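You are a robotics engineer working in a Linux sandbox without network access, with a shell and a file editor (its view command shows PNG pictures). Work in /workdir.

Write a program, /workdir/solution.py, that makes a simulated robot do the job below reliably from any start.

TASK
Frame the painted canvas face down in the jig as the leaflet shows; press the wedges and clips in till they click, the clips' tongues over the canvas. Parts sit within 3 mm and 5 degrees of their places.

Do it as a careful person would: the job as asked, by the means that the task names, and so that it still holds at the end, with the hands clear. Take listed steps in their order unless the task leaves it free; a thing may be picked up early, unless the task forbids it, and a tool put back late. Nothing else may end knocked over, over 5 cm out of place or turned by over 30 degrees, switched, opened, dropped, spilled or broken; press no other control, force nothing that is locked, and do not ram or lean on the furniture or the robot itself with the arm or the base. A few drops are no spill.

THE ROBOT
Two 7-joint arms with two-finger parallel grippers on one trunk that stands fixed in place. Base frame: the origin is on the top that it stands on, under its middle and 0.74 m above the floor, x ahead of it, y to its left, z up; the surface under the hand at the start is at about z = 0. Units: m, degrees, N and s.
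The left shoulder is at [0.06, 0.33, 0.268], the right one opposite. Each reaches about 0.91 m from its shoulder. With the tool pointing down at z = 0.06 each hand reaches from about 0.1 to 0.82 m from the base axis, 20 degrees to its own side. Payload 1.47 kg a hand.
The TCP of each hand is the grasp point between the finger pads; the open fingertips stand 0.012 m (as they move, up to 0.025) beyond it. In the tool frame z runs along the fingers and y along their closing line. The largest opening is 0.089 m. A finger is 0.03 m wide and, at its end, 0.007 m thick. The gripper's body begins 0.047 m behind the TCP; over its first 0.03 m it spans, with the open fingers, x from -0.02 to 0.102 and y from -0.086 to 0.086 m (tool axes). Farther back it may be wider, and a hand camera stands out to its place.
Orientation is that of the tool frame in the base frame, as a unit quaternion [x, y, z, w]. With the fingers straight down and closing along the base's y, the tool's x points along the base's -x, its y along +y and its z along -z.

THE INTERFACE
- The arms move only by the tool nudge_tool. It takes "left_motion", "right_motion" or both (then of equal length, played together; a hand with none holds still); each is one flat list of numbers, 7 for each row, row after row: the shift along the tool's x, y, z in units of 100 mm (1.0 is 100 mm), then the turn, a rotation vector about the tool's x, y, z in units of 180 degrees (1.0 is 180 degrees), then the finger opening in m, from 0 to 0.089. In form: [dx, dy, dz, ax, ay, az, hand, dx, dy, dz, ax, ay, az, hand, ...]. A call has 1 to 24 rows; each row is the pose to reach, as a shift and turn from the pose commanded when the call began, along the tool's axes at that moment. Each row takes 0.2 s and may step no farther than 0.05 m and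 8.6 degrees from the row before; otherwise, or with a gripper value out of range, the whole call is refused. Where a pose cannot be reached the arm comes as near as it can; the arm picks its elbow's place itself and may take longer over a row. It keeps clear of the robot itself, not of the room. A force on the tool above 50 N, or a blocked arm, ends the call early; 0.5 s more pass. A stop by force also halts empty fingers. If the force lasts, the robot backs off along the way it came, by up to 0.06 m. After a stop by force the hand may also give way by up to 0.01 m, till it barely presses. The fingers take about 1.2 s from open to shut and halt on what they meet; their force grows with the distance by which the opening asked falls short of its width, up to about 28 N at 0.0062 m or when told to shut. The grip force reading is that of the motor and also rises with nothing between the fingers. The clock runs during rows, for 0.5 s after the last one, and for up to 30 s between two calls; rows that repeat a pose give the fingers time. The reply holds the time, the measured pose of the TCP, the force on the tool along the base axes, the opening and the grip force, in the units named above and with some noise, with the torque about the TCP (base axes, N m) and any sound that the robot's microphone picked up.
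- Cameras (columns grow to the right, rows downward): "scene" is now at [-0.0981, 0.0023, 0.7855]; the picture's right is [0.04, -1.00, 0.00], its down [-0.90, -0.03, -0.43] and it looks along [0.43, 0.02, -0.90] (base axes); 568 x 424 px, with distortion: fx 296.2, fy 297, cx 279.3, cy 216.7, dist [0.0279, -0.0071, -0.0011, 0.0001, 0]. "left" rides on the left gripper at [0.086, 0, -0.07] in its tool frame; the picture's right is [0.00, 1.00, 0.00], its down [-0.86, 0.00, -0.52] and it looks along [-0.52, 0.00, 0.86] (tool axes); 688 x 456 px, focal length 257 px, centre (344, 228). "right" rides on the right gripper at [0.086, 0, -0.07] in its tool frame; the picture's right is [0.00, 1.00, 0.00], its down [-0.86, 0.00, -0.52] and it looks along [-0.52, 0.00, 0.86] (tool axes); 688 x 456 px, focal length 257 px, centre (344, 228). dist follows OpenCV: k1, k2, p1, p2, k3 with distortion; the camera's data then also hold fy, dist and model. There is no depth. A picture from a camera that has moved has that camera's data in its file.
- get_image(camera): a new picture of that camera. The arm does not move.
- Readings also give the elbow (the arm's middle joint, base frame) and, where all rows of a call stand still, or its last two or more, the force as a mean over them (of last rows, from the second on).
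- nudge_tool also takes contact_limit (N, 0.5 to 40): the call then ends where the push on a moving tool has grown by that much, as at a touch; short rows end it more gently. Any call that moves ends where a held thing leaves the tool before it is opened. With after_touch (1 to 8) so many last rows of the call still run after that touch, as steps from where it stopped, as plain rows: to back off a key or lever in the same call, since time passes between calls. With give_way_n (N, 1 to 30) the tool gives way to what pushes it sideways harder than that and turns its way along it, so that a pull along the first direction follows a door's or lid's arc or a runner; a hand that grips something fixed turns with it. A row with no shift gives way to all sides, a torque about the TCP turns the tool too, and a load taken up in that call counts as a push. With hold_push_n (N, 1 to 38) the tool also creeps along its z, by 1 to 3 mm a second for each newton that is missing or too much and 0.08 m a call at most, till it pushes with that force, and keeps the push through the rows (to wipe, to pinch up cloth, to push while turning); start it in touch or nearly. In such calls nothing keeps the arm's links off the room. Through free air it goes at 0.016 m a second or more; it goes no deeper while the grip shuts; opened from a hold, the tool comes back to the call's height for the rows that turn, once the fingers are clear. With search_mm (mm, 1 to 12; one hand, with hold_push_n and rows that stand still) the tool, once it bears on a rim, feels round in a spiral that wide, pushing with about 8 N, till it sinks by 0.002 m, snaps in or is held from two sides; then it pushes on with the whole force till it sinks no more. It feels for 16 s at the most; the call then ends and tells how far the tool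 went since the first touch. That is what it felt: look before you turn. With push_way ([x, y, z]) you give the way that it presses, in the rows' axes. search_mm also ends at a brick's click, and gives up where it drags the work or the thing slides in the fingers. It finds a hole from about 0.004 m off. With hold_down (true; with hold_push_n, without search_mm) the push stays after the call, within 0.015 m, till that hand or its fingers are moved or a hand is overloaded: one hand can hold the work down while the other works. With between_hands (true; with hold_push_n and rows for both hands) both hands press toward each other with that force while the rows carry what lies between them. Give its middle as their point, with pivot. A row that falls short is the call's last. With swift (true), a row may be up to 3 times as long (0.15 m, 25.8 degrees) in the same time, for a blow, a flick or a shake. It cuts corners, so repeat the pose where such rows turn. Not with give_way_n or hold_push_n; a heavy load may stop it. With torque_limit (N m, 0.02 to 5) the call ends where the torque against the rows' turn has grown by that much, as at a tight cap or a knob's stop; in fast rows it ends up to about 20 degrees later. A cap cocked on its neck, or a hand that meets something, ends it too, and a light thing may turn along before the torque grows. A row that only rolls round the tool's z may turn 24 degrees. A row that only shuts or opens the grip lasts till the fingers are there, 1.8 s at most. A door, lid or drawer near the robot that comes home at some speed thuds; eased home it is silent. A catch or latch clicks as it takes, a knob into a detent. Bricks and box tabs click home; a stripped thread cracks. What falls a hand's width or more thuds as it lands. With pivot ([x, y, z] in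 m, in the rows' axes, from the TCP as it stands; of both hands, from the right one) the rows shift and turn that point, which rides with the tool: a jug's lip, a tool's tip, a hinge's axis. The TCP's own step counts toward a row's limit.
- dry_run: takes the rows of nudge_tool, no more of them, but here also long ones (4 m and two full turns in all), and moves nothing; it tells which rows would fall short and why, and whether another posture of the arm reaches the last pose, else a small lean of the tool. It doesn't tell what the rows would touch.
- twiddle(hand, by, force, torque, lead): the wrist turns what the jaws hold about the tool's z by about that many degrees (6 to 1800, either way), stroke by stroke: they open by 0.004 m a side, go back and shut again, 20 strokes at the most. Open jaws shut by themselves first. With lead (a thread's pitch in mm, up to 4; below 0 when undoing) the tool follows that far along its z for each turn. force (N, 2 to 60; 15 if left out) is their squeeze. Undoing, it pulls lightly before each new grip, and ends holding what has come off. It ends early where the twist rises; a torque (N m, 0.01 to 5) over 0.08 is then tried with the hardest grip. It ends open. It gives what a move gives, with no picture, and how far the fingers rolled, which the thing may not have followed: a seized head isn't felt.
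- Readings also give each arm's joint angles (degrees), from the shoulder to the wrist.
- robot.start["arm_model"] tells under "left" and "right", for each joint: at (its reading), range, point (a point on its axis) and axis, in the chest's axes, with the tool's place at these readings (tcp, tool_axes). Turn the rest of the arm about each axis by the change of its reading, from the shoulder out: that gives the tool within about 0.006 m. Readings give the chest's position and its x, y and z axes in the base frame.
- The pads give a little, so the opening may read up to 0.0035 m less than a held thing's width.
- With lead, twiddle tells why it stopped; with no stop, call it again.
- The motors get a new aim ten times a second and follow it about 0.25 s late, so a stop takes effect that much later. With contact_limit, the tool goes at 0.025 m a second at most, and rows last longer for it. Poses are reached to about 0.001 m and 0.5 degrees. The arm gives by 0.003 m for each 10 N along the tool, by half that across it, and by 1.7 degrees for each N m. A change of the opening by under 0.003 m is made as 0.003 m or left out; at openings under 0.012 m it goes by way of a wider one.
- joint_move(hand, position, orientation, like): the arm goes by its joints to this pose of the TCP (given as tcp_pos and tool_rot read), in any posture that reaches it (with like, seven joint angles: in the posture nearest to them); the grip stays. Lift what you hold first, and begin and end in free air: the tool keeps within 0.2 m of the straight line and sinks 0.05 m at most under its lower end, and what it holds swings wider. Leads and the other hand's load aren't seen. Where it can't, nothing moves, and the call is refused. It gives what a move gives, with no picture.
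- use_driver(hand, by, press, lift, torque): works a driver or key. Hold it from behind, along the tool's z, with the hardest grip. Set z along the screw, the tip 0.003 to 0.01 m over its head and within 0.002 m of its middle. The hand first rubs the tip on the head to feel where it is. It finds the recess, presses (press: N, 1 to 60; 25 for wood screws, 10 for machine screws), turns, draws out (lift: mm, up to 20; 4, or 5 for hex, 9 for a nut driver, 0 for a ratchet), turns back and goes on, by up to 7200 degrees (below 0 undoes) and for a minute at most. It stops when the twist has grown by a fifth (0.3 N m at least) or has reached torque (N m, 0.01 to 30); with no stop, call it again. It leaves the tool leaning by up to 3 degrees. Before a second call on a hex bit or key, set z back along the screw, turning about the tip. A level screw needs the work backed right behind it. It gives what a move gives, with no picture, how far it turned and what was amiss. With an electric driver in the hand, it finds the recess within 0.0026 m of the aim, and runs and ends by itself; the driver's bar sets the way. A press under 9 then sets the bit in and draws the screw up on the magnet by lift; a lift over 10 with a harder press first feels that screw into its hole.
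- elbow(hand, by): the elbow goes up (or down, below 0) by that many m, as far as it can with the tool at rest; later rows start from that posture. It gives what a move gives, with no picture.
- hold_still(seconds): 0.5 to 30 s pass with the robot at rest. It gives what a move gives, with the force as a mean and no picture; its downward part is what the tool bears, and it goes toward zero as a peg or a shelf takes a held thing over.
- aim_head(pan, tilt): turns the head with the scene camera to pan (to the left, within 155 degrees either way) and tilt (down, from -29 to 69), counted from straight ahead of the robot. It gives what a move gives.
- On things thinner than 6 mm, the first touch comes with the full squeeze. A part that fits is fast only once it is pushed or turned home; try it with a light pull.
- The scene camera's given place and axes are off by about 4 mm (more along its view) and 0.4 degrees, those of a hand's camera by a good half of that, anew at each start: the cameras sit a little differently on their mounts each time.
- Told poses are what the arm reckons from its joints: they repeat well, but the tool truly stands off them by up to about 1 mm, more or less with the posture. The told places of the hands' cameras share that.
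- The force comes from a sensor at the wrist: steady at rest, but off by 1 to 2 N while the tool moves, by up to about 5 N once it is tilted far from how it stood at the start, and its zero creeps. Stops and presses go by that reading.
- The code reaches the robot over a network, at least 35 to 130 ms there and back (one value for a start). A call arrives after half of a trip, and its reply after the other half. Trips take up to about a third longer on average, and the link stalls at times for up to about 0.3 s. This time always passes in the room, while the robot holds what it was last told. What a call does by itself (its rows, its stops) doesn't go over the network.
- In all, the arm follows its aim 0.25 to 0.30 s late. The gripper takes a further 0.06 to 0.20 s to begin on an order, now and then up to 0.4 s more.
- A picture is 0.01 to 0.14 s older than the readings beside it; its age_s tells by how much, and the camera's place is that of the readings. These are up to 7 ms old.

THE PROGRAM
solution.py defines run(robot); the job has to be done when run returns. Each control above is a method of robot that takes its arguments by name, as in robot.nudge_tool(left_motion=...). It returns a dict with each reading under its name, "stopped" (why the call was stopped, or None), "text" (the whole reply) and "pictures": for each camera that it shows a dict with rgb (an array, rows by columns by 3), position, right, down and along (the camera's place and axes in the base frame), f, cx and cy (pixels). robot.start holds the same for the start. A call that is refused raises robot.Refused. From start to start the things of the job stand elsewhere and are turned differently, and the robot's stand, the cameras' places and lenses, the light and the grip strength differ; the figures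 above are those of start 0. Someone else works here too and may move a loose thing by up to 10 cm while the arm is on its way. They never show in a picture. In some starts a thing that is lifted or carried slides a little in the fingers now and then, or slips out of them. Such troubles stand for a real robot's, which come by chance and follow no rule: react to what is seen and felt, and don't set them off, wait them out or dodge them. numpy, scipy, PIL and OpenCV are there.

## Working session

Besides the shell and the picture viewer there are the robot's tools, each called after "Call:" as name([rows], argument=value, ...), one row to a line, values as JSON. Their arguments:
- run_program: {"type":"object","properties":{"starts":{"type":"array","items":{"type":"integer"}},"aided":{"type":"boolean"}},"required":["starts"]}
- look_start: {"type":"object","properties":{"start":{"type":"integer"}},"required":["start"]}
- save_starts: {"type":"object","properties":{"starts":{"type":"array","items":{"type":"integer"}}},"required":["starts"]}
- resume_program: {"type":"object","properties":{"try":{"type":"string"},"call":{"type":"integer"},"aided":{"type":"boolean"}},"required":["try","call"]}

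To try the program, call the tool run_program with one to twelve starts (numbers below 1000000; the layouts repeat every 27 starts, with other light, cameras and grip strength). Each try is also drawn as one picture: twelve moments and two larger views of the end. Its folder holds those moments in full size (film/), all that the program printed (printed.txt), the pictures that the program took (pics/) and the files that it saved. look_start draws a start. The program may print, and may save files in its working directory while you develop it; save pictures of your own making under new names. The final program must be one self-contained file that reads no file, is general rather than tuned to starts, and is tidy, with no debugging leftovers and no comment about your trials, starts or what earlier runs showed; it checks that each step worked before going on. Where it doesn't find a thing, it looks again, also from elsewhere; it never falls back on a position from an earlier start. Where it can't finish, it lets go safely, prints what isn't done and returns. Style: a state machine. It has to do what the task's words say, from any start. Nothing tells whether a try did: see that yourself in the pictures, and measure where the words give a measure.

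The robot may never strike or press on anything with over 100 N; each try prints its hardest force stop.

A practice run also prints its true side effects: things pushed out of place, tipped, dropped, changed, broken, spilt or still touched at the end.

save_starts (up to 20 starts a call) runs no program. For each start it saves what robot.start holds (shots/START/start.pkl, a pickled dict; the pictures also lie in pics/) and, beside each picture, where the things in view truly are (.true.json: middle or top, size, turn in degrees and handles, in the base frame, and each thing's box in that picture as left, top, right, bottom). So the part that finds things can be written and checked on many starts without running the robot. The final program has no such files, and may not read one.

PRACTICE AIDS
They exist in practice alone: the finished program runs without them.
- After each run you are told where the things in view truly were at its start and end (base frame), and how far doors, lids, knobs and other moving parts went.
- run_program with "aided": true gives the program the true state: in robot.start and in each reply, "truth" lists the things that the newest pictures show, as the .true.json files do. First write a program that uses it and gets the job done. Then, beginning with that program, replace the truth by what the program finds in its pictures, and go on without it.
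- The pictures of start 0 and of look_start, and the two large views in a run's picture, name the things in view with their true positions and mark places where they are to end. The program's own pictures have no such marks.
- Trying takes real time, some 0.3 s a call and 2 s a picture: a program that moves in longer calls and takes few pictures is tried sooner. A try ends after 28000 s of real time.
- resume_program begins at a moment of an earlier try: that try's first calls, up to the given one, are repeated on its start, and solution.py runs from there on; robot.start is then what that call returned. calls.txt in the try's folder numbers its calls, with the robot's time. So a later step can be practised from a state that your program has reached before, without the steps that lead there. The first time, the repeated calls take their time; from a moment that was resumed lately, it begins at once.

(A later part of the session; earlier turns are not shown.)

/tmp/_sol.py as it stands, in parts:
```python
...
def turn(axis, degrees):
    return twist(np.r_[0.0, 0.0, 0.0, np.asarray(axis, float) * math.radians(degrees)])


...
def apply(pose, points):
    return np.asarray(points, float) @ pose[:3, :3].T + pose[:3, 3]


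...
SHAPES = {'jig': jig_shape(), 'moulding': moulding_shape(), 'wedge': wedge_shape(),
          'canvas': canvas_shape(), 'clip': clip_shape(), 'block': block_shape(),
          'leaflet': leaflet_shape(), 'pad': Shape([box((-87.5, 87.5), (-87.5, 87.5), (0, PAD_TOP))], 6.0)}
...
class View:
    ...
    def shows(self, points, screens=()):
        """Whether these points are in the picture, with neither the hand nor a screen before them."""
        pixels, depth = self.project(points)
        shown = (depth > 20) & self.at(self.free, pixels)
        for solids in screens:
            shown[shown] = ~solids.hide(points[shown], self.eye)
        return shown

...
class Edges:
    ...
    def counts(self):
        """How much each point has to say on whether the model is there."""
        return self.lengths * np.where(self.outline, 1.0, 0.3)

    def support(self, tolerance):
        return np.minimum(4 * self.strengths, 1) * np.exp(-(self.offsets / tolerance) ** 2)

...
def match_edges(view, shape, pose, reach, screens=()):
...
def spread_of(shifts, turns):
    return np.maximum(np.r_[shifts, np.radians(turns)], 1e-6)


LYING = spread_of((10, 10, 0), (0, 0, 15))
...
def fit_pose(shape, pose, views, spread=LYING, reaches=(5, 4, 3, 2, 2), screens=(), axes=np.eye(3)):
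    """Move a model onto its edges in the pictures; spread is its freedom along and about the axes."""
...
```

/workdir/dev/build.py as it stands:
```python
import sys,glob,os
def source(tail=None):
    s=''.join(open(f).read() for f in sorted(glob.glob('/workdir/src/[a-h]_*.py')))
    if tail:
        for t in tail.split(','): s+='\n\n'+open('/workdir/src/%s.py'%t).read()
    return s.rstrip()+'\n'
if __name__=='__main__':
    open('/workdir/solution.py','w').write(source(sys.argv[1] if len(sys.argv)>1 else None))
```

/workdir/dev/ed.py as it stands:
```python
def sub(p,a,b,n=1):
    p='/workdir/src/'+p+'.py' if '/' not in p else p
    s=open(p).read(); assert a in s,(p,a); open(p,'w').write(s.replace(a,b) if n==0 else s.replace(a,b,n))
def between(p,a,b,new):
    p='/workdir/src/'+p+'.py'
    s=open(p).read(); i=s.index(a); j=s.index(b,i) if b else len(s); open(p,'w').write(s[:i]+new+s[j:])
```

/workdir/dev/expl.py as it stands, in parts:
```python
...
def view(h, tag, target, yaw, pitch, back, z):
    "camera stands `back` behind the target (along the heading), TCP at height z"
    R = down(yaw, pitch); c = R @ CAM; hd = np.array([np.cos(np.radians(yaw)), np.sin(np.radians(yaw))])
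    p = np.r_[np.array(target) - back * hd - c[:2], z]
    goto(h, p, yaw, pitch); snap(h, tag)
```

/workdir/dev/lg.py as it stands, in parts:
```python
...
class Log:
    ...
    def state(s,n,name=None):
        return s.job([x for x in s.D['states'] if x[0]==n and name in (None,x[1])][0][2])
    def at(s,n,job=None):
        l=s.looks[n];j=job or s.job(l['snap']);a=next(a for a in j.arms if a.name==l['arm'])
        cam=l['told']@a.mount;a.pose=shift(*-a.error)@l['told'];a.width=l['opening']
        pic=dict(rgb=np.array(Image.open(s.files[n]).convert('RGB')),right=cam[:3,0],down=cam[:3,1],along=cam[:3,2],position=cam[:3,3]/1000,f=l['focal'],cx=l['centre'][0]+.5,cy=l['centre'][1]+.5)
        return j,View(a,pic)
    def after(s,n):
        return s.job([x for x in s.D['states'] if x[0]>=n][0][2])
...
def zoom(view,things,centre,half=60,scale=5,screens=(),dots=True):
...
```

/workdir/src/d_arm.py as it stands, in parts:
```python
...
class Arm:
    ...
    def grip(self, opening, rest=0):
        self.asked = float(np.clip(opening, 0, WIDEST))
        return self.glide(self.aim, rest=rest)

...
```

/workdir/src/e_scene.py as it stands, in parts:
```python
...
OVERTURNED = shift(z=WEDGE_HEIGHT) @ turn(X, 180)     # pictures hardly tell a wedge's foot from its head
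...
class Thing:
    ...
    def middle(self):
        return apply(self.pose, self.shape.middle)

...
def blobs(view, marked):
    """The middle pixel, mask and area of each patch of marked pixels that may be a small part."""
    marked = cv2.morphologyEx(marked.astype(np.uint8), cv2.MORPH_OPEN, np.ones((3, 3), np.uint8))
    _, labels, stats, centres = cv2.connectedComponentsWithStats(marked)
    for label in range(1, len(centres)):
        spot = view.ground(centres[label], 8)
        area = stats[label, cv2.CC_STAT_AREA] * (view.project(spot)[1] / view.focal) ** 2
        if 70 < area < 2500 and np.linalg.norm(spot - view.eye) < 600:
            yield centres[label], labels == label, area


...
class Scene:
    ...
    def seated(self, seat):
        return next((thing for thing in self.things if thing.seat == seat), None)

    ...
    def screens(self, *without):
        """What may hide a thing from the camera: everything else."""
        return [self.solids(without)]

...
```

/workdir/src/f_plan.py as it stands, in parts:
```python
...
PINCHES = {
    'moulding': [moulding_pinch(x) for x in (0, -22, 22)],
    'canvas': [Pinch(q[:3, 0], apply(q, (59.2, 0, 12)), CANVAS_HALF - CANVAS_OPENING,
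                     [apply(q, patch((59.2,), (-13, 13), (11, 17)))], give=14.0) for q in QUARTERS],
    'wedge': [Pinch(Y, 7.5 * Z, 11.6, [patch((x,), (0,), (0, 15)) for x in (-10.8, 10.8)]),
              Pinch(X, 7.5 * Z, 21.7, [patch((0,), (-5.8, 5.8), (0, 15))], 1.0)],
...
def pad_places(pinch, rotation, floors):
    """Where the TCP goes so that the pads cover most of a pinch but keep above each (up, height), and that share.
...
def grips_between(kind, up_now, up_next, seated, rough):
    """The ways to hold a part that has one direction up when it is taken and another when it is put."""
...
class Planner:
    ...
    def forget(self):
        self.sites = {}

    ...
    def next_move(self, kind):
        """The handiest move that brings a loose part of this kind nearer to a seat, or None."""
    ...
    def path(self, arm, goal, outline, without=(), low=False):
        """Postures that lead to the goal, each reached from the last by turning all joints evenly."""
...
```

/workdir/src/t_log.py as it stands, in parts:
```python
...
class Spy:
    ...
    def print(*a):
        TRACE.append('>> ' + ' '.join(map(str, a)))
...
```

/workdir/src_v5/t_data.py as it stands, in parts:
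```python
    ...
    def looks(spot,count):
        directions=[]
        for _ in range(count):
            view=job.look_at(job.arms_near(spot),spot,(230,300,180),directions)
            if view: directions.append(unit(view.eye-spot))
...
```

```bash
cd /workdir; cp -r src src_v6; python3 dev/build.py t_log,t_x; python3 -c "import solution" ; cd dev; time python3 bench.py 3 '027*'; cat p2.py; cat t38.py; cat tr.py; ./ts.sh '039*'
```

```text
clip 0 {'ok': 15, 'wrong': 0, 'miss': 0, 'extra': 0} ok scores [73.5 77.1 78.6] extra []
clip 200 {'ok': 33, 'wrong': 1, 'miss': 0, 'extra': 0} ok scores [55.6 62.2 69.1] extra []
clip 350 {'ok': 48, 'wrong': 3, 'miss': 0, 'extra': 1} ok scores [53.8 62.5 71.6] extra [59.1]
wedge 0 {'ok': 15, 'wrong': 0, 'miss': 0, 'extra': 0} ok scores [70.1 76.9 78.2] extra []
wedge 200 {'ok': 10, 'wrong': 3, 'miss': 0, 'extra': 1} ok scores [63.6 66.4 69.7] extra [53.1]
wedge 350 {'ok': 40, 'wrong': 4, 'miss': 0, 'extra': 0} ok scores [57.9 65.7 70.1] extra []
time 0.970778514598978
# offline planner over all truth layouts, compact
from p1 import *
import multiprocessing as mp, io
def one(k):
    sc=layout(k);pl=Planner(sc);t0=time.time();out='%d %s'%(k,sc.missing() or '')
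    park={a:a.joints for a in sc.arms};tmax=0
    for kind in ('moulding','wedge','canvas','clip'):
        for _ in range(20):
            loose=[t for t in sc.of_kind(kind) if not t.seat or t.seat[0]=='block']
            loose.sort(key=lambda t:t.seat is None)
            if not loose or (kind!='moulding' and len([t for t in sc.of_kind('moulding') if t.seat])<4): break
            t=time.time();pl.forget();m=None
            m=pl.next_move(kind);n=0
            tmax=max(tmax,time.time()-t)
            if not m: out+=' STUCK %s %s'%(kind,[t.middle.round()[:2] for t in loose]);break
            a=m.arm;a.width=m.grip.width;note=''
            try:
                pl.path(a,m.pick,pl.outline(a));a.joints=m.pick
                pl.path(a,m.place,pl.outline(a,(m.thing.shape,inverse(m.grip.pose))),[m.thing],True)
            except Trouble as e: note=' NOPATH'
            a.joints=park[a]
            lean=[round(math.degrees(math.acos(-(p@m.grip.pose)[2,2]))) for p in (m.thing.pose,m.target)]
            if note or m.seat is None or (m.cost>5 and m.seat[0]!='block') or m.cost>8:
                out+=' |%s%s n%d %s%s w%.0f l%d,%d%s c%.0f%s'%(kind[:2],tuple(map(int,m.thing.middle[:2])),n,a.name[0],m.seat[0][:2] if m.seat else 'mat',m.grip.width,*lean,' ROUGH'*m.grip.pinch.rough,m.cost,note)
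            m.thing.pose,m.thing.seat=m.target,m.seat
    return out+' T%d/%d'%(tmax,time.time()-t0)
if __name__=='__main__':
    for o in mp.Pool(2).imap(one,map(int,sys.argv[1:])): print(o,flush=True)
from p1 import *
from collections import Counter
k=int(sys.argv[1]);xy=np.array(list(map(float,sys.argv[2:4])))
sc=layout(k);pl=Planner(sc)
th=min(sc.things,key=lambda t:np.linalg.norm(t.middle[:2]-xy));print(th.kind,th.middle,th.pose[:3,0])
print([(t.kind,t.middle[:2].round()) for t in sc.things if t is not th and t.distance(th.middle[None])<150])
print(np.degrees(sc.arms[1].limits))
def why(arm,tool,width,without,hover=HOVER):
    points = apply(tool, np.concatenate([hand_points(width + gap, 3.5) for gap in {0, ELBOW_ROOM * (width > 0)}]))
    points = points + np.array([0, 10, hover])[:, None, None] * Z
    near = [thing for thing in sc.things if thing not in without and np.linalg.norm(thing.middle - tool[:3, 3]) < thing.shape.radius + 230]
    if points[...,2].min()<0.5: return 'floor'
    pass
    if sc.fixed.distance(points).min()-3<1.5: return 'post'
    for t in near:
        if t.distance(points)<1.5: return 'thing '+t.kind
    low=arm.postures(tool)
    if not len(low): return 'noposture'
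    high,reached=arm.solve(shift(z=hover)@tool,low)
    if not (reached&arm.comfortable(high)).any(): return 'high'
    solids=sc.solids(without)
    links = np.minimum(*(pl.link_room(arm, arm.balls(joints)[1], solids, True) for joints in (low, high)))
    if links.max()<=0:
        return 'links %d'%(round(links.max()/5)*5)
    return 'ok'
for rough in (False,True):
  for arm in sc.arms:
    c=Counter()
    for g in pl.grips(th.kind,th.pose,th.pose,False,rough):
        tool=th.pose@g.pose
        c[(round(math.degrees(math.acos(-tool[2,2]))),why(arm,tool,g.width,[th]))]+=1
    print(rough,arm.name,sorted(c.items()))
from S import *
import json,os,glob
class Rb:
    class Refused(Exception): pass
def truth_pose(t):
    n=t['name'];c=np.array(t['centre'])*1000;y=t['yaw']
    B=shift(c[0],c[1],t['foot_top_z'][0]*1000)@turn(Z,y)
    if n=='frame molding': return 'moulding',B@shift(0,-18.5,0)
    if n=='corner wedge': return 'wedge',B@turn(Z,45)
    if n=='painted canvas': return 'canvas',B
    if n=='felt pad': return 'pad',B
    if n=='clip block': return 'block',B@turn(Z,90)
    if n=='framing leaflet': return 'leaflet',B@turn(Z,90)@shift(-95,0,0)
    if n=='canvas clip': return 'clip',B
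    return n,B
def start_views(k):
    rb=Rb(); rb.start=pickle.load(open('/workdir/shots/%d/start.pkl'%k,'rb'))
    out=[]
    for n in ('left','right'):
        a=Arm(rb,n); out.append(View(a,rb.start['pictures'][n]))
    T={}
    for f in glob.glob('/workdir/shots/%d/pics/*.true.json'%k):
        for t in json.load(open(f))['things']: T[(t['name'],tuple(t['centre']))]=t
    return out,list(T.values())
def draw(view,things,scale=1.0,screens=()):
    im=cv2.resize(bgr(dict(rgb=view.rgb)),None,fx=scale,fy=scale,interpolation=cv2.INTER_CUBIC)
    for t in things:
        e=match_edges(view,t.shape,t.pose,2,screens)
        if not len(e.points): continue
        uv=(view.project(e.points)[0]+.5)*scale
        for u,v in uv.astype(int): im[min(v,im.shape[0]-1),min(u,im.shape[1]-1)]=(255,255,0)
        cv2.putText(im,'%s %.2f'%(t.kind[:2],t.score),tuple(uv.min(0).astype(int)),0,0.4,(0,255,255))
    return im
def compare(scene,T):
    out=[];used=set()
    for t in T:
        k,P=truth_pose(t)
        if k not in SHAPES or k=='pad': continue
        c=np.array(t['centre'])*1000 if k!='leaflet' else apply(P,SHAPES[k].middle)
        cand=sorted(scene.of_kind(k),key=lambda x:np.linalg.norm((x.middle-c)[:2]))
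        if not cand or np.linalg.norm((cand[0].middle-c)[:2])>20: out.append('MISS %s%s'%(k[:4],c[:2].round()));continue
        x=cand[0];used.add(x);d=np.linalg.norm((x.middle-c)[:2])
        ang=apart(nearest_likeness(k,x.pose,P),P)[1] if k!='clip' else 0
        out.append('%s %.0f/%.0f/%.2f'%(k[:2],d,ang,x.score)+(' up%s'%x.pose[2,:3].round() if k=='clip' and abs(x.pose[2,1])<.9 or k=='wedge' and x.pose[2,2]<.9 else ''))
    for x in scene.things:
        if x not in used and x.kind!='pad': out.append(('' if x.kind=='jig' else 'EXTRA ')+'%s%s %.2f'%(x.kind[:4],x.middle[:2].round(),x.score))
    return ', '.join(out)
def log_views(path):
    D=pickle.load(open(path,'rb'));rb=Rb();rb.start=D['start']
    arms={n:Arm(rb,n) for n in ('left','right')};vs=[];T={}
    for l in D['log']:
        a=arms[l['hand']];a.note(l['reply']);vs.append(View(a,l['pic']))
        for t in l.get('truth') or []: T[(t['name'],tuple(t['centre']))]=t
    return list(arms.values()),vs,list(T.values()),D
039_start11  |47 mo(290,60)>mo2 r c0.0 |64 mo(408,133)>mo0 l c0.1 t1 t2 t3 t4 |104 mo(303,-289)>mo1 l c0.2 !>> Trouble: SLIP moulding [334. -92.  69.] !moulding is not in the fingers S1 |125 mo(333,-92)>mo1 l c0.0 |142 mo(330,-371)>mo3 r c0.9 |161 we(363,199)>we1 r12 c0.9 |183 we(594,219)>we0 l12 c1.0 |208 we(373,252)>we2 l12 c1.0 !>> Trouble: SLIP wedge [257. -20.  78.] !wedge is not in the fingers S1 |226 we(257,-21)>we2 r12 c1.0 |251 we(106,43)>we3 l22 c5.7 t1 t2 t3 t4 t5 t6 t7 t8 t9 t10 t11 !wedge does not go into its seat |324 we(105,45)>we3 r22 c10.2 |354 ca(359,-522)>ca0 r c0.2 !>> Trouble: SLIP canvas [ 298. -101.   75.] !canvas is not in the fingers S1 |376 ca(305,-102)>ca0 r c0.0 |391 cl(270,232)>bl1 r36 c4.7 |409 cl(334,321)>cl2 l16 c0.5 |433 cl(572,563)>bl0 l36 c5.5 |436 cl(583,148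)>bl0 l36 c6.0 |454 cl(280,324)>cl3 l16 c1.4 |476 cl(459,39)>mat r36 c8.5 |493 cl(300,100)>bl1 r36 c4.4 |510 cl(334,318)>cl1 l16 c0.7 |534 cl(107,198)>mat l36 c13.3 |549 cl(300,101)>bl1 r36 c4.5 |569 cl(333,318)>cl0 l16 c0.7 !>> Trouble: SLIP clip [ 312. -171.   79.] !clip is not in the fingers S1 |591 cl(305,-151)>cl0 r16 c1.6 t1 t2 t3 t4 t5 t6 
039_start17  S1 |48 mo(372,106)>mo2 l c0.0 |67 mo(369,431)>mo0 l c0.2 S1 |87 mo(241,-263)>mo1 l c1.2 !>> Trouble: SLIP moulding [333. -90.  69.] !moulding is not in the fingers S1 |108 mo(249,-362)>mo1 r c2.3 S48
039_start18  |47 mo(274,95)>mo2 r c0.0 |64 mo(315,158)>mo1 r c0.1 |81 mo(358,-290)>mo0 r c0.3 |98 mo(279,-383)>mo3 r c3.0 !>> Trouble: SLIP moulding [ 306. -114.   68.] !moulding is not in the fingers S1 |118 mo(306,-115)>mo3 l c0.0 |137 we(332,209)>we1 r12 c0.9 |162 we(304,257)>we0 r12 c1.0 !>> Trouble: SLIP wedge [ 414. -169.   77.] !wedge is not in the fingers |174 we(178,152)>we2 r12 c1.1 |196 we(548,123)>we0 r12 c1.9 |219 we(443,-186)>we3 l22 c5.4 t1 t2 t3 N32 N38 |259 ca(374,-546)>ca0 r c0.2 !>> Trouble: SLIP canvas [314. -87.  75.] h:'pop, pop, pop'} !canvas is not in the fingers S1 |281 ca(314,-97)>ca0 l c0.0 |298 cl(575,213)>mat l36 c7.5 !clip is not in the fingers |310 cl(-100,222)>mat l36 c9.5 !>> Trouble: no clear path for the left arm |312 cl(134,232)>mat l36 c12.8 |327 cl(300,100)>bl1 r36 c4.2 !clip is not in the fingers S1 |350 cl(364,333)>bl0 l36 c5.6 |370 cl(264,314)>cl1 r16 c1.4 !>> Trouble: SLIP clip [356. -79.  79.] !clip is not in the fingers S1 |390 cl(344,-79)>cl1 l16 c0.8 |414 cl(302,380)>mat l36 c10.0 |428 cl(300,99)>bl1 r36 c4.1 |447 cl(334,318)>cl2 l16 c0.5 |471 cl(590,114)>mat l36 c3.3 !clip is not in the fingers |483 cl(469,63)>bl0 l36 c5.9 |501 cl(282,320)>cl3 r16 c1.7 |526 cl(94,155)>mat r22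 c5.6 !clip is not in the fingers S1 |539 cl(210,237)>bl1 r36 c4.4 |558 cl(314,319)>cl0 l16 c0.5 
039_start5  |47 mo(328,67)>mo2 r c0.0 |64 mo(326,-286)>mo0 l c0.1 |84 mo(326,146)>mo1 r c0.1 !>> Trouble: SLIP moulding [334. -91.  69.] !moulding is not in the fingers S3 |115 mo(334,-90)>mo1 l c0.0 |135 mo(291,-351)>mo3 r c2.1 |154 we(228,200)>we1 r12 c0.9 |176 we(168,184)>we2 r22 c4.3 |198 we(97,12)>we3 l22 c5.2 !>> Trouble: SLIP wedge [ 258. -172.   78.] !wedge is not in the fingers |213 we(208,379)>we3 l22 c8.1 t1 t2 S21 |299 we(120,-136)>mat r18 c7.8 |303 we(120,-137)>mat l22 c8.0 |321 we(301,81)>we0 r12 c1.0 t1 t2 t3 t4 t5 t6 t7 N32 N38 |376 ca(234,-547)>ca0 r c0.2 S1 |381 ca(231,-546)>ca0 r c0.2 !>> Trouble: SLIP canvas [ 298. -100.   74.] !canvas is not in the fingers S42
real	0m34.959s
user	0m58.781s
sys	0m0.523s
```

```bash
cd /workdir/dev; cat S.py | head -30; cat p1.py; cat > t70.py <<'E'
from lg import *
np.set_printoptions(precision=1,suppress=True,linewidth=190)
L=Log('039_start18')
print([(n,s) for n,s,_ in L.D['states'] if 215<n<262])
n=[n for n,s,_ in L.D['states'] if s=='choose' and 250<n<262][0]
j=L.state(n,'choose');sc=j.scene;pl=j.planner
w=sc.seated(('wedge',3));print(w.pose[:3,3],w.clicked)
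w.pose,w.seat,w.perched=w.pose@OVERTURNED,None,True
for _ in range(7):
    t=time.time();pl.forget();m=pl.next_move('wedge')
    if not m: print('none',time.time()-t);break
    lean=[round(math.degrees(math.acos(-(p@m.grip.pose)[2,2]))) for p in (m.thing.pose,m.target)]
    print(m.arm.name,m.seat,m.target[:3,3],'up',m.target[2,:3],'w',m.grip.width,m.grip.pinch.rough,lean,round(m.cost,1),round(time.time()-t,1), (m.thing.pose@m.grip.pose)[:3,3])
    m.thing.pose,m.thing.seat,m.thing.perched=m.target,m.seat,False
    if m.seat: break
E
python3 t70.py
```

```text
import build,linecache,pickle,time,sys
_s=build.source(); open('/tmp/_sol.py','w').write(_s)
exec(compile(_s,'/tmp/_sol.py','exec'))
from vw import bgr,sheet,crop
np.set_printoptions(precision=2,suppress=True,linewidth=170)
from tr import *
def layout(k):
    vs,T=start_views(k);arms=[v.arm for v in vs];sc=Scene(arms);rng=np.random.default_rng(k)
    for t in T:
        kk,P=truth_pose(t)
        if kk=='clip': P=shift(P[0,3],P[1,3])@turn(Z,rng.uniform(0,360))@resting('clip',Y*rng.choice([-1,1]))
        if kk in SHAPES: sc.things.append(Thing(kk,P,1,seat=FIXED if kk=='pad' else None))
    b=sc.one('block').pose[:3,3];sc.things.append(Thing('jig',shift(b[0]-45,b[1]-420),1))
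    sc.on_mat=(sc.cells[:,0]<700)&(sc.cells[:,1]<b[1]+230)&(sc.cells[:,1]>b[1]-1050)
    for a in arms:
        a.joints=a.postures(shift(300, a.side * 620, 330) @ turn(Z, 180 + a.side * 50) @ DOWNWARD)[0];a.pose=a.forward(a.joints[None])[0][0]
    return sc
if __name__=='__main__':
  for k in map(int,sys.argv[1:]):
    sc=layout(k);pl=Planner(sc);print('==',k,sc.one('jig').middle,sc.missing());t0=time.time()
    park={a:a.joints for a in sc.arms}
    for kind in ('moulding','wedge','canvas','clip'):
        for _ in range(20):
            loose=[t for t in sc.of_kind(kind) if not t.seat or t.seat[0]=='block']
            if not loose or (kind!='moulding' and len([t for t in sc.of_kind('moulding') if t.seat])<4): break
            t=time.time();pl.forget();m=None
            for n in (1,2,3,4):
                ms=[]
                for th in loose:
                    ms+=filter(None,[pl.chain(th,th.pose,sc.open_seats(th),n)])
                    if ms: break
                if ms: m=ms[0];break
            if not m: print('STUCK',kind,[t.middle for t in loose],round(time.time()-t,1));break
            t1=time.time();a=m.arm;a.width=m.grip.width
            try:
                p1=pl.path(a,m.pick,pl.outline(a));a.joints=m.pick
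                p2=pl.path(a,m.place,pl.outline(a,(m.thing.shape,inverse(m.grip.pose))),[m.thing],True)
            except Trouble as e: print(e);p1=p2=[]
            a.joints=park[a]
            lean=[round(math.degrees(math.acos(-(p@m.grip.pose)[2,2]))) for p in (m.thing.pose,m.target)]
            print(kind[:4],m.thing.middle.round(),'n',n,a.name[0],m.seat or m.target[:2,3].round(),'w',m.grip.width,'lean',lean,'short %.1f cost %.1f'%(m.grip.short,m.cost),'q3',np.degrees([m.pick[2],m.place[2]]).round(),'hops',len(p1),len(p2),'t %.1f %.1f'%(t1-t,time.time()-t1))
            m.thing.pose,m.thing.seat=m.target,m.seat
    print('total',round(time.time()-t0))
[(219, 'choose'), (219, 'approach'), (224, 'grasp'), (227, 'carry'), (230, 'sight'), (231, 'feel'), (234, 'insert'), (237, 'sight'), (238, 'feel'), (241, 'insert'), (244, 'insert'), (247, 'insert'), (249, 'square'), (250, 'release'), (252, 'check'), (252, 'choose'), (252, 'press'), (259, 'choose'), (259, 'approach')]
[ 216.6 -189.7   19.3] False
left None [300.  80.  15.] up [ 0.  0. -1.] w 22.836020026936595 True [0, 0] 5.5 12.9 [ 216.6 -189.7   55. ]
right ('wedge', 3) [ 216.6 -189.7   19.3] up [-0.  0.  1.] w 21.7 False [25, 25] 7.0 0.8 [ -95.1 -295.7   34.6]
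```

```bash
cd /workdir/dev; cat > t71.py <<'E'
from lg import *
np.set_printoptions(precision=1,suppress=True,linewidth=190)
L=Log('039_start18')
j=L.state(259,'choose');sc=j.scene
for t in sc.things:
    if t.loose: print(t.kind,t.middle,round(t.score,2),round(t.seen_from),t.pose[2,:3])
# first look after which ghost exists
ims=[]
for gx in ((-95,-296),(-100,222)):
  for n in L.looks:
    k=L.after(max(n,47))
    g=[t for t in k.scene.things if np.linalg.norm(t.middle[:2]-gx)<15]
    if g:
        jj,v=L.at(n,k)
        if v.shows(g[0].middle[None])[0]:
            print(gx,n,g[0].kind,g[0].score);ims.append(zoom(v,g,g[0].middle,70,3));
            if len(ims)%2==0: break
cv2.imwrite('/tmp/a.png',np.concatenate(ims[:4],axis=1))
E
python3 t71.py
```

```text
leaflet [ 587.5 -165.6  132. ] 0.83 543 [-0. -0.  1.]
canvas [ 374.2 -546.2   12.5] 0.92 419 [ 0. -0.  1.]
block [349.9 320.5   7. ] 0.85 148 [-0.  0.  1.]
clip [134.3 232.3   8. ] 0.7 249 [-0. -1.  0.]
wedge [ -92.4 -295.5    7.5] 0.48 658 [0. 0. 1.]
clip [-100.4  222.     8. ] 0.5 923 [ 0. -1. -0.]
clip [ 93.9 155.1   8. ] 0.62 204 [ 0. -1.  0.]
clip [300.6 358.9   8. ] 0.5 422 [-0.  1. -0.]
clip [575.4 212.9   8. ] 0.75 186 [-0. -1. -0.]
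(-95, -296) 118 wedge 0.4818917449448266
(-95, -296) 322 wedge 0.4818917449448266
(-100, 222) 7 clip 0.4985543727613498
(-100, 222) 15 clip 0.4985543727613498
```

View /tmp/a.png

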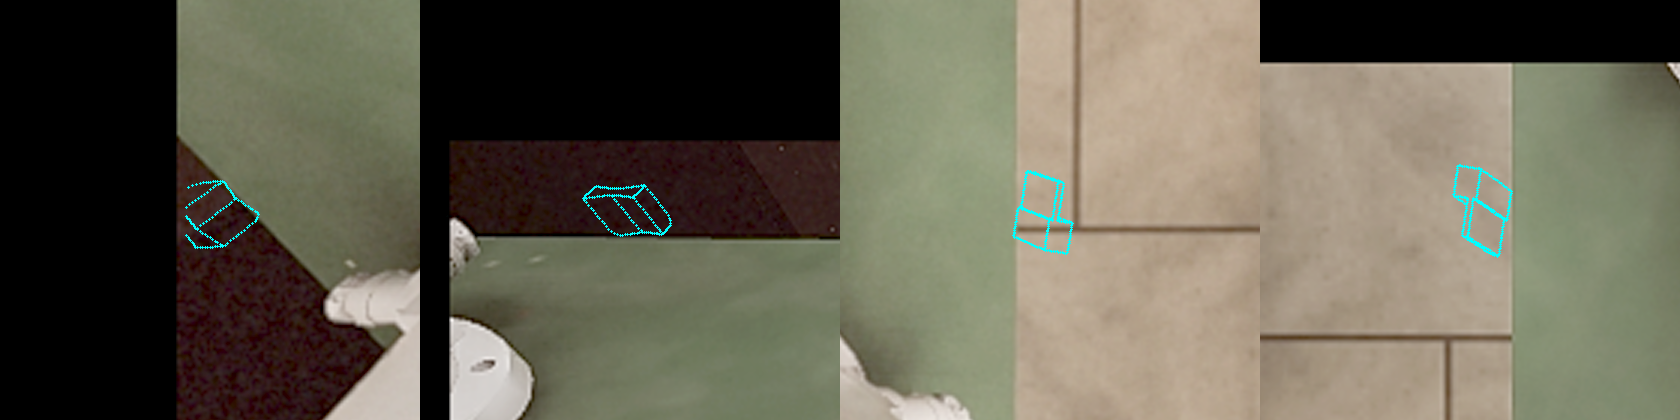

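```bash
cd /workdir/dev; python3 - <<'E'
from ed import *
sub('e_scene',"if 70 < area < 2500 and np.linalg.norm(spot - view.eye) < 600:","if 70 < area < 2500 and spot[0] > -30 and np.linalg.norm(spot - view.eye) < 600:")
E
sed -i 's/^w=sc.seated/sc.things=[t for t in sc.things if t.middle[0]>0]\nw=sc.seated/' t70.py; python3 t70.py
```

```text
[(219, 'choose'), (219, 'approach'), (224, 'grasp'), (227, 'carry'), (230, 'sight'), (231, 'feel'), (234, 'insert'), (237, 'sight'), (238, 'feel'), (241, 'insert'), (244, 'insert'), (247, 'insert'), (249, 'square'), (250, 'release'), (252, 'check'), (252, 'choose'), (252, 'press'), (259, 'choose'), (259, 'approach')]
[ 216.6 -189.7   19.3] False
left None [300.  80.  15.] up [ 0.  0. -1.] w 22.836020026936595 True [0, 0] 5.5 2.6 [ 216.6 -189.7   55. ]
right None [300.  80.  15.] up [ 0.  0. -1.] w 24.07871972643272 True [0, 0] 2.5 1.3 [300.   80.   26.2]
right None [300.  80.  15.] up [ 0.  0. -1.] w 24.07871972643272 True [0, 0] 2.5 1.1 [300.   80.   26.2]
none 0.23499512672424316
```

```bash
cd /workdir/dev; cat > t72.py <<'E'
from lg import *
np.set_printoptions(precision=1,suppress=True,linewidth=190)
for a,b,s in ((-Z,Y,0),(-Z,X,0),(Y,Z,0),(X,Z,0),(Y,Z,1),(X,Z,1)):
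    g=grips_between('wedge',a,b,bool(s),False)
    print(a,b,s,[(round(x.width),round(math.degrees(math.acos(-x.pose[:3,2]@a))),round(x.cost,1),round(x.short,1)) for x in g[::2]])
for a,b in ((-Z,Y),(-Z,X),(Y,Z),(X,Z)):
  for pinch in PINCHES['wedge']:
    if max(abs(pinch.axis@a),abs(pinch.axis@b))>.4: continue
    corners=SHAPES['wedge'].corners
    roll = math.degrees(math.atan2(np.cross(a, b) @ pinch.axis, a @ b));out=[]
    for lean in np.sign(roll)*np.array((5,10,13,20,27,34,45,56,63,70,77,80,85)):
        along = -apply(turn(pinch.axis, lean), a)
        rotation = np.c_[np.cross(pinch.axis, along), pinch.axis, along]
        floors = [(up, (corners @ up).min() + 1.2) for up in (a, b)]
        out+=[(int(abs(lean)),round(c,2)) for p,c in pad_places(pinch,rotation,floors)]
    print(a,b,pinch.width,out)
E
python3 t72.py
```

```text
[-0. -0. -1.] [0. 1. 0.] 0 [(22, 13, np.float64(2.2), np.float64(0.0))]
[-0. -0. -1.] [1. 0. 0.] 0 []
[0. 1. 0.] [0. 0. 1.] 0 [(22, 13, np.float64(2.4), np.float64(0.0))]
[1. 0. 0.] [0. 0. 1.] 0 []
[0. 1. 0.] [0. 0. 1.] 1 []
[1. 0. 0.] [0. 0. 1.] 1 []
[-0. -0. -1.] [0. 1. 0.] 21.7 [(5, np.float64(0.53)), (10, np.float64(0.42)), (13, np.float64(0.38)), (20, np.float64(0.25)), (27, np.float64(0.14)), (34, np.float64(0.06)), (45, np.float64(0.0)), (56, np.float64(0.04)), (63, np.float64(0.07)), (70, np.float64(0.17)), (77, np.float64(0.34)), (80, np.float64(0.39)), (85, np.float64(0.54))]
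[-0. -0. -1.] [1. 0. 0.] 11.6 [(5, np.float64(0.0)), (10, np.float64(0.0)), (13, np.float64(0.0)), (20, np.float64(0.0)), (27, np.float64(0.0)), (34, np.float64(0.0)), (45, np.float64(0.0)), (56, np.float64(0.0)), (63, np.float64(0.0)), (70, np.float64(0.0)), (77, np.float64(0.0)), (80, np.float64(0.0)), (85, np.float64(0.0))]
[0. 1. 0.] [0. 0. 1.] 21.7 [(5, np.float64(0.54)), (10, np.float64(0.39)), (13, np.float64(0.34)), (20, np.float64(0.17)), (27, np.float64(0.07)), (34, np.float64(0.04)), (45, np.float64(0.0)), (56, np.float64(0.06)), (63, np.float64(0.14)), (70, np.float64(0.25)), (77, np.float64(0.38)), (80, np.float64(0.42)), (85, np.float64(0.53))]
[1. 0. 0.] [0. 0. 1.] 11.6 [(5, np.float64(0.0)), (10, np.float64(0.0)), (13, np.float64(0.0)), (20, np.float64(0.0)), (27, np.float64(0.0)), (34, np.float64(0.0)), (45, np.float64(0.0)), (56, np.float64(0.0)), (63, np.float64(0.0)), (70, np.float64(0.0)), (77, np.float64(0.0)), (80, np.float64(0.0)), (85, np.float64(0.0))]
```

```bash
cd /workdir/runs; for d in 0[1-3]*; do [ -f $d/trace.txt ] || continue; a=$(grep -c "== carry" $d/trace.txt); b=$(grep -c "not in the fingers" $d/trace.txt); c=$(grep -c "SLIP" $d/trace.txt); l=$(grep -c "left the tool" $d/trace.txt); [ $a -gt 5 ] && echo -n "$d:$a/$((b-c))/$l "; done; echo; grep -h -B3 "not in the fingers" 039_start18/trace.txt | cut -c1-200 | tail -24
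```

```text
010_start1:6/0/0 014_start1:8/0/0 019_start1:6/0/0 020_start1:15/0/0 020_start2:10/0/0 020_start3:10/0/0 024_start1:7/1/0 024_start11:8/0/0 024_start13:22/1/1 024_start16:18/0/0 024_start4:8/0/0 024_start5:16/0/0 024_start9:17/0/0 027_start1:18/0/0 027_start15:23/0/0 027_start19:18/0/0 027_start23:7/0/0 027_start4:8/0/0 027_start9:20/0/0 031_start0:9/2/1 031_start15:20/0/0 031_start19:21/0/0 031_start2:18/1/0 031_start23:22/0/0 031_start4:20/1/0 032_start4:6/0/0 034_start19:6/0/0 035_start23:8/0/0 039_start11:25/0/0 039_start18:27/4/4 039_start5:12/0/0 
== carry @305 cpu61
306 t562 nudge l  p[578.5 209.6  55.9] F[ 0.1 -0.3 -0.1] w36.0  
307 t564 joint l  p[534.3 170.6  66.4] F[-0.6 -2.4 -0.2] w0.0 stopped (left hand): the held thing left the tool; the commanded pose is now the measured one 
>> Trouble: the clip is not in the fingers
--
== feel @339 cpu78
340 t629 nudge r  p[340.6 298.5  53. ] F[ 0.8 -0.6 -0.3] w2.3 stopped in row 3 (right hand): the held thing left the tool; the commanded pose is now the measured one 
341 t631 nudge r cont=2.0 p[340.6 298.8  51.2] F[ 1.4 -0.3  0.9] w0.0 TOUCH 
>> Trouble: the clip is not in the fingers
--
381 t713 nudge r  p[365.2 -77.7 102.2] F[-0.3 -0.1  0.3] w15.8  
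>> Trouble: SLIP clip [356. -79.  79.]
382 t714 nudge r  p[365.4 -77.9 102.2] F[-0.6 -0.1  0.4] w41.3  
>> Trouble: the clip is not in the fingers
--
== carry @478 cpu138
479 t927 nudge l  p[590.1 118.4  56.2] F[ 0.5 -0.6  0.1] w36.0  
480 t929 joint l  p[393.9  99.6  75.9] F[ 0.4 -0.7 -0.4] w0.0 stopped (left hand): the held thing left the tool; the commanded pose is now the measured one 
>> Trouble: the clip is not in the fingers
--
== carry @532 cpu152
533 t1034 nudge r  p[ 98.4 160.   58.7] F[-0.4 -0.4  0.3] w13.5  
534 t1035 joint r  p[257.9 124.3  71.5] F[ 4.8 -2.3  0.8] w0.0 stopped (right hand): the held thing left the tool; the commanded pose is now the measured one 
>> Trouble: the clip is not in the fingers
```

```bash
cd /workdir/runs; for d in 024_start1 024_start13 031_start0 031_start2 031_start4; do echo "# $d"; grep -n -B4 "not in the fingers" $d/trace.txt | cut -c1-170 ; done; sed -n '/== approach @298/,/Trouble/p;/== approach @327/,/Trouble/p;/== approach @471/,/Trouble/p' 039_start18/trace.txt | cut -c1-130
```

```text
# 024_start1
367-== grasp @232 cpu92
368-233 t455 nudge l  p[195.2 265.6  69.4] F[-0.8  0.3 -0.5] w30.8  
369-234 t458 nudge l cont=3.0 p[195.5 265.7  35.8] F[-1.1  0.6 -0.8] w30.8  
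370-235 t460 nudge l  p[195.4 265.7  35.8] F[-1.2  0.7 -0.7] w0.0  
371:>> Trouble: the wedge is not in the fingers
# 024_start13
556-352 t621 nudge l  p[274.1 520.3  39.9] F[ 0.4 -0.1  0.5] w15.9  
557-== carry @352 cpu48
558-353 t622 nudge l  p[273.7 520.2  70.4] F[ 0.2  0.2 -0.5] w15.9  
559-354 t624 joint l  p[371.2 408.   81.9] F[ 1.7 -1.1  1. ] w0.0 stopped (left hand): the held thing left the tool; the commanded pose is now the measured one 
560:>> Trouble: the clip is not in the fingers
# 031_start0
176-== grasp @127 cpu24
177-128 t222 nudge l  p[393.2 298.6  66.1] F[ 0.3  0.7 -0.6] w20.5  
178-129 t226 nudge l cont=3.0 p[393.3 298.9  33.1] F[ 0.4  0.7 -0.2] w20.5  
179-130 t227 nudge l  p[393.3 298.9  33.1] F[ 0.3  0.7 -0.1] w0.0  
180:>> Trouble: the wedge is not in the fingers
--
347-229 t410 nudge r  p[ 322.  -179.4   33.3] F[0.1 0.1 0.5] w12.1  
348-== carry @229 cpu47
349-230 t411 nudge r  p[ 321.7 -179.9   63.6] F[ 0.2  0.2 -0.2] w12.1  
350-231 t413 joint r  p[227.   75.9 100.7] F[-1.2  0.6  0.1] w0.0 stopped (right hand): the held thing left the tool; the commanded pose is now the measured one 
351:>> Trouble: the wedge is not in the fingers
# 031_start2
255-== grasp @170 cpu31
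256-171 t307 nudge l  p[523.4 287.2  66.5] F[-0.4  0.2  0.2] w20.9  
257-172 t310 nudge l cont=3.0 p[523.7 287.2  32.7] F[-0.6 -0.1 -0.1] w20.9  
258-173 t312 nudge l  p[523.7 287.2  32.8] F[-0.6 -0.2  0.1] w0.0  
259:>> Trouble: the wedge is not in the fingers
# 031_start4
680-== grasp @420 cpu82
681-421 t775 nudge r  p[281.7  97.6  62.4] F[ 0.1  0.3 -0.3] w44.9  
682-422 t778 nudge r cont=3.0 p[281.9  98.   29.4] F[-0.1  0.3 -0.2] w44.9  
683-423 t780 nudge r  p[281.9  98.   29.3] F[-0.1  0.3 -0.1] w0.0  
684:>> Trouble: the clip is not in the fingers
== approach @298 cpu61 clip [575. 213.   8.]->[290.  98.] left w36 cost7.5
299 t552 nudge l  p[ 364.8 -100.1  103.5] F[ 0.  -0.4  0.2] w44.6  
300 t553 joint l  p[475.7 118.2 111.9] F[-0.3 -0.3  0.3] w44.6  
301 t554 joint l  p[576.3 207.6  73.7] F[ 0.1  0.2 -0.2] w44.6  
302 look left
== grasp @302 cpu61
303 t556 nudge l  p[578.3 209.1  59.3] F[-0.4 -0.3  0. ] w44.6  
304 t559 nudge l cont=3.0 p[578.5 209.2  26.3] F[ 0.4 -0.1 -0.1] w44.6  
305 t560 nudge l  p[578.5 209.2  26.4] F[ 0.2 -0.4  0.5] w36.0  
== carry @305 cpu61
306 t562 nudge l  p[578.5 209.6  55.9] F[ 0.1 -0.3 -0.1] w36.0  
307 t564 joint l  p[534.3 170.6  66.4] F[-0.6 -2.4 -0.2] w0.0 stopped (left hand): the held thing left the tool; the commanded pos
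>> Trouble: the clip is not in the fingers
== approach @327 cpu77 clip [300. 100.   8.]->('block', 1) right w36 cost4.2
328 t607 nudge r  p[ 299.4 -619.3  329.2] F[-0.7 -0.1  0.7] w44.6  
329 t611 joint l  p[299.7 619.9 330.5] F[ 0.  -0.2  0.1] w44.9  
330 t613 joint r  p[ 363.8 -310.   232.2] F[-0.4  0.1  0.9] w44.6  
331 t615 joint r  p[282.2 100.2  76. ] F[-0.3 -0.8  0.1] w44.6  
332 look right
== grasp @332 cpu78
333 t616 nudge r  p[281.7  99.5  62. ] F[-0.2 -0.4  0.5] w44.6  
334 t619 nudge r cont=3.0 p[281.9  99.3  28.5] F[-0.4 -0.3  0.1] w44.6  
335 t621 nudge r  p[281.8  99.2  28.5] F[-0.4 -0.3  0.4] w36.0  
== carry @335 cpu78
336 t622 nudge r  p[281.5  99.2  58.7] F[-0.2 -0.2  0.2] w36.0  
337 t624 joint r  p[308.3 173.6  71.6] F[-0.5  0.   1. ] w36.0  
338 t627 joint r  p[334.8 297.9  83.9] F[ 1.2 -0.3  0.1] w36.0  
== sight @338 cpu78
339 look right
>> held clip [-0.08 -0.29 -0.14  0.01 -0.01  0.  ] 0.69 err [-0.6   0.96 -0.72]
== feel @339 cpu78
340 t629 nudge r  p[340.6 298.5  53. ] F[ 0.8 -0.6 -0.3] w2.3 stopped in row 3 (right hand): the held thing left the tool; the com
341 t631 nudge r cont=2.0 p[340.6 298.8  51.2] F[ 1.4 -0.3  0.9] w0.0 TOUCH 
>> Trouble: the clip is not in the fingers
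== approach @471 cpu138 clip [590. 114.  10.]->[307.  93.] left w36 cost3.3
472 t914 nudge l  p[306.   -8.7 115.2] F[ 0.3 -0.3  0. ] w44.6  
473 t918 joint l  p[375.3  63.5 114.8] F[ 0.2 -0.6  0. ] w44.6  
474 t920 joint l  p[590.6 119.2  74. ] F[0.  0.2 0.1] w44.6  
475 look left
== grasp @475 cpu138
476 t921 nudge l  p[590.3 118.1  59. ] F[ 0.1 -0.4 -0.1] w44.6  
477 t924 nudge l cont=3.0 p[589.7 118.3  26.1] F[ 0.1 -0.5  0.1] w44.6  
478 t926 nudge l  p[589.7 118.3  26.2] F[ 0.1 -0.4  0.3] w36.0  
== carry @478 cpu138
479 t927 nudge l  p[590.1 118.4  56.2] F[ 0.5 -0.6  0.1] w36.0  
480 t929 joint l  p[393.9  99.6  75.9] F[ 0.4 -0.7 -0.4] w0.0 stopped (left hand): the held thing left the tool; the commanded pos
>> Trouble: the clip is not in the fingers
```

```bash
cd /workdir/dev; cat > t73.py <<'E'
from lg import *
np.set_printoptions(precision=2,suppress=True,linewidth=190)
ims=[]
for r in sorted(glob.glob('/workdir/runs/031*')+glob.glob('/workdir/runs/039*')):
    L=Log(os.path.basename(r));out=[]
    for n,l in L.looks.items():
        if l['state'] not in('approach','sight'): continue
        k=L.after(n)
        if not k.move or k.move.thing.kind!='wedge': continue
        j,v=L.at(n,k);th=k.move.thing;sh=th.shape
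        if l['state']=='sight' and k.held is None: continue
        scr=k.scene.screens(th);res=[]
        for P in (th.pose,th.pose@OVERTURNED):
            sp=LYING if l['state']=='approach' else spread_of((2,2,2),(1,1,1))
            P=fit_pose(sh,P,[v],sp,(3,3,2,2,2),scr);e=match_edges(v,sh,P,3,scr)
            res.append((e.support(0.8)*e.counts).sum()/e.counts.sum())
        out.append('%s%d:%d'%(l['state'][0],n,100*(res[0]-res[1]))+('Y' if abs(th.pose[2,2])<.9 else ''))
        if '039_start18' in r and n in(224,231,201,208) or '039_start5' in r and n>298 and n<335: ims.append(zoom(v,[th],th.middle,32,5,dots=False))
    print(os.path.basename(r),' '.join(out))
print(len(ims));ims+=[0*ims[0]]*(-len(ims)%5)
cv2.imwrite('/tmp/a.png',np.concatenate([np.concatenate(ims[i:i+5],axis=1) for i in range(0,len(ims),5)]))
E
python3 t73.py
```

```text
031_start0 a127:7 a136:9 s143:24 a160:5 s166:38 a182:10 s188:29 a209:12 s216:22 a226:5
031_start15 a134:6 s140:28 a157:5 s163:25 a185:8 s193:28 a209:18 s215:0
031_start19 a169:12 s176:26 a192:8 s198:32 a216:13 s223:20 a243:-2 a247:16 s254:18 a262:9 s268:48
031_start2 a125:9 s132:30 a148:8 s154:30 a170:9 a179:12 s186:27 a203:17 s210:1
031_start23 a204:11 s210:38 a226:9 s232:35 s239:29 a258:9 s265:32 a282:20 s288:17 a297:9 s303:0
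031_start4 a125:7 s131:45 a148:10 s154:39 a173:5 s179:19 a190:9 s196:44 a212:9 s218:2 a226:15 s232:1
039_start11 a164:11 s170:33 a188:6 s195:28 a211:9 a232:19 s238:38 a257:3 s264:21 s271:16 s287:16 s303:15 s319:16 a330:6 s339:1
039_start17 
039_start18 a143:12 s149:26 a165:9 a177:5 s183:45 a199:8 s206:41 a224:5 s231:5 s238:5
039_start5 a157:6 s163:33 a179:24 s185:-6 a204:16 a217:0 s226:15 s233:10 a303:-1Y a309:-1Y s316:-5 a326:0 s332:38 s339:22 s355:10
7
```

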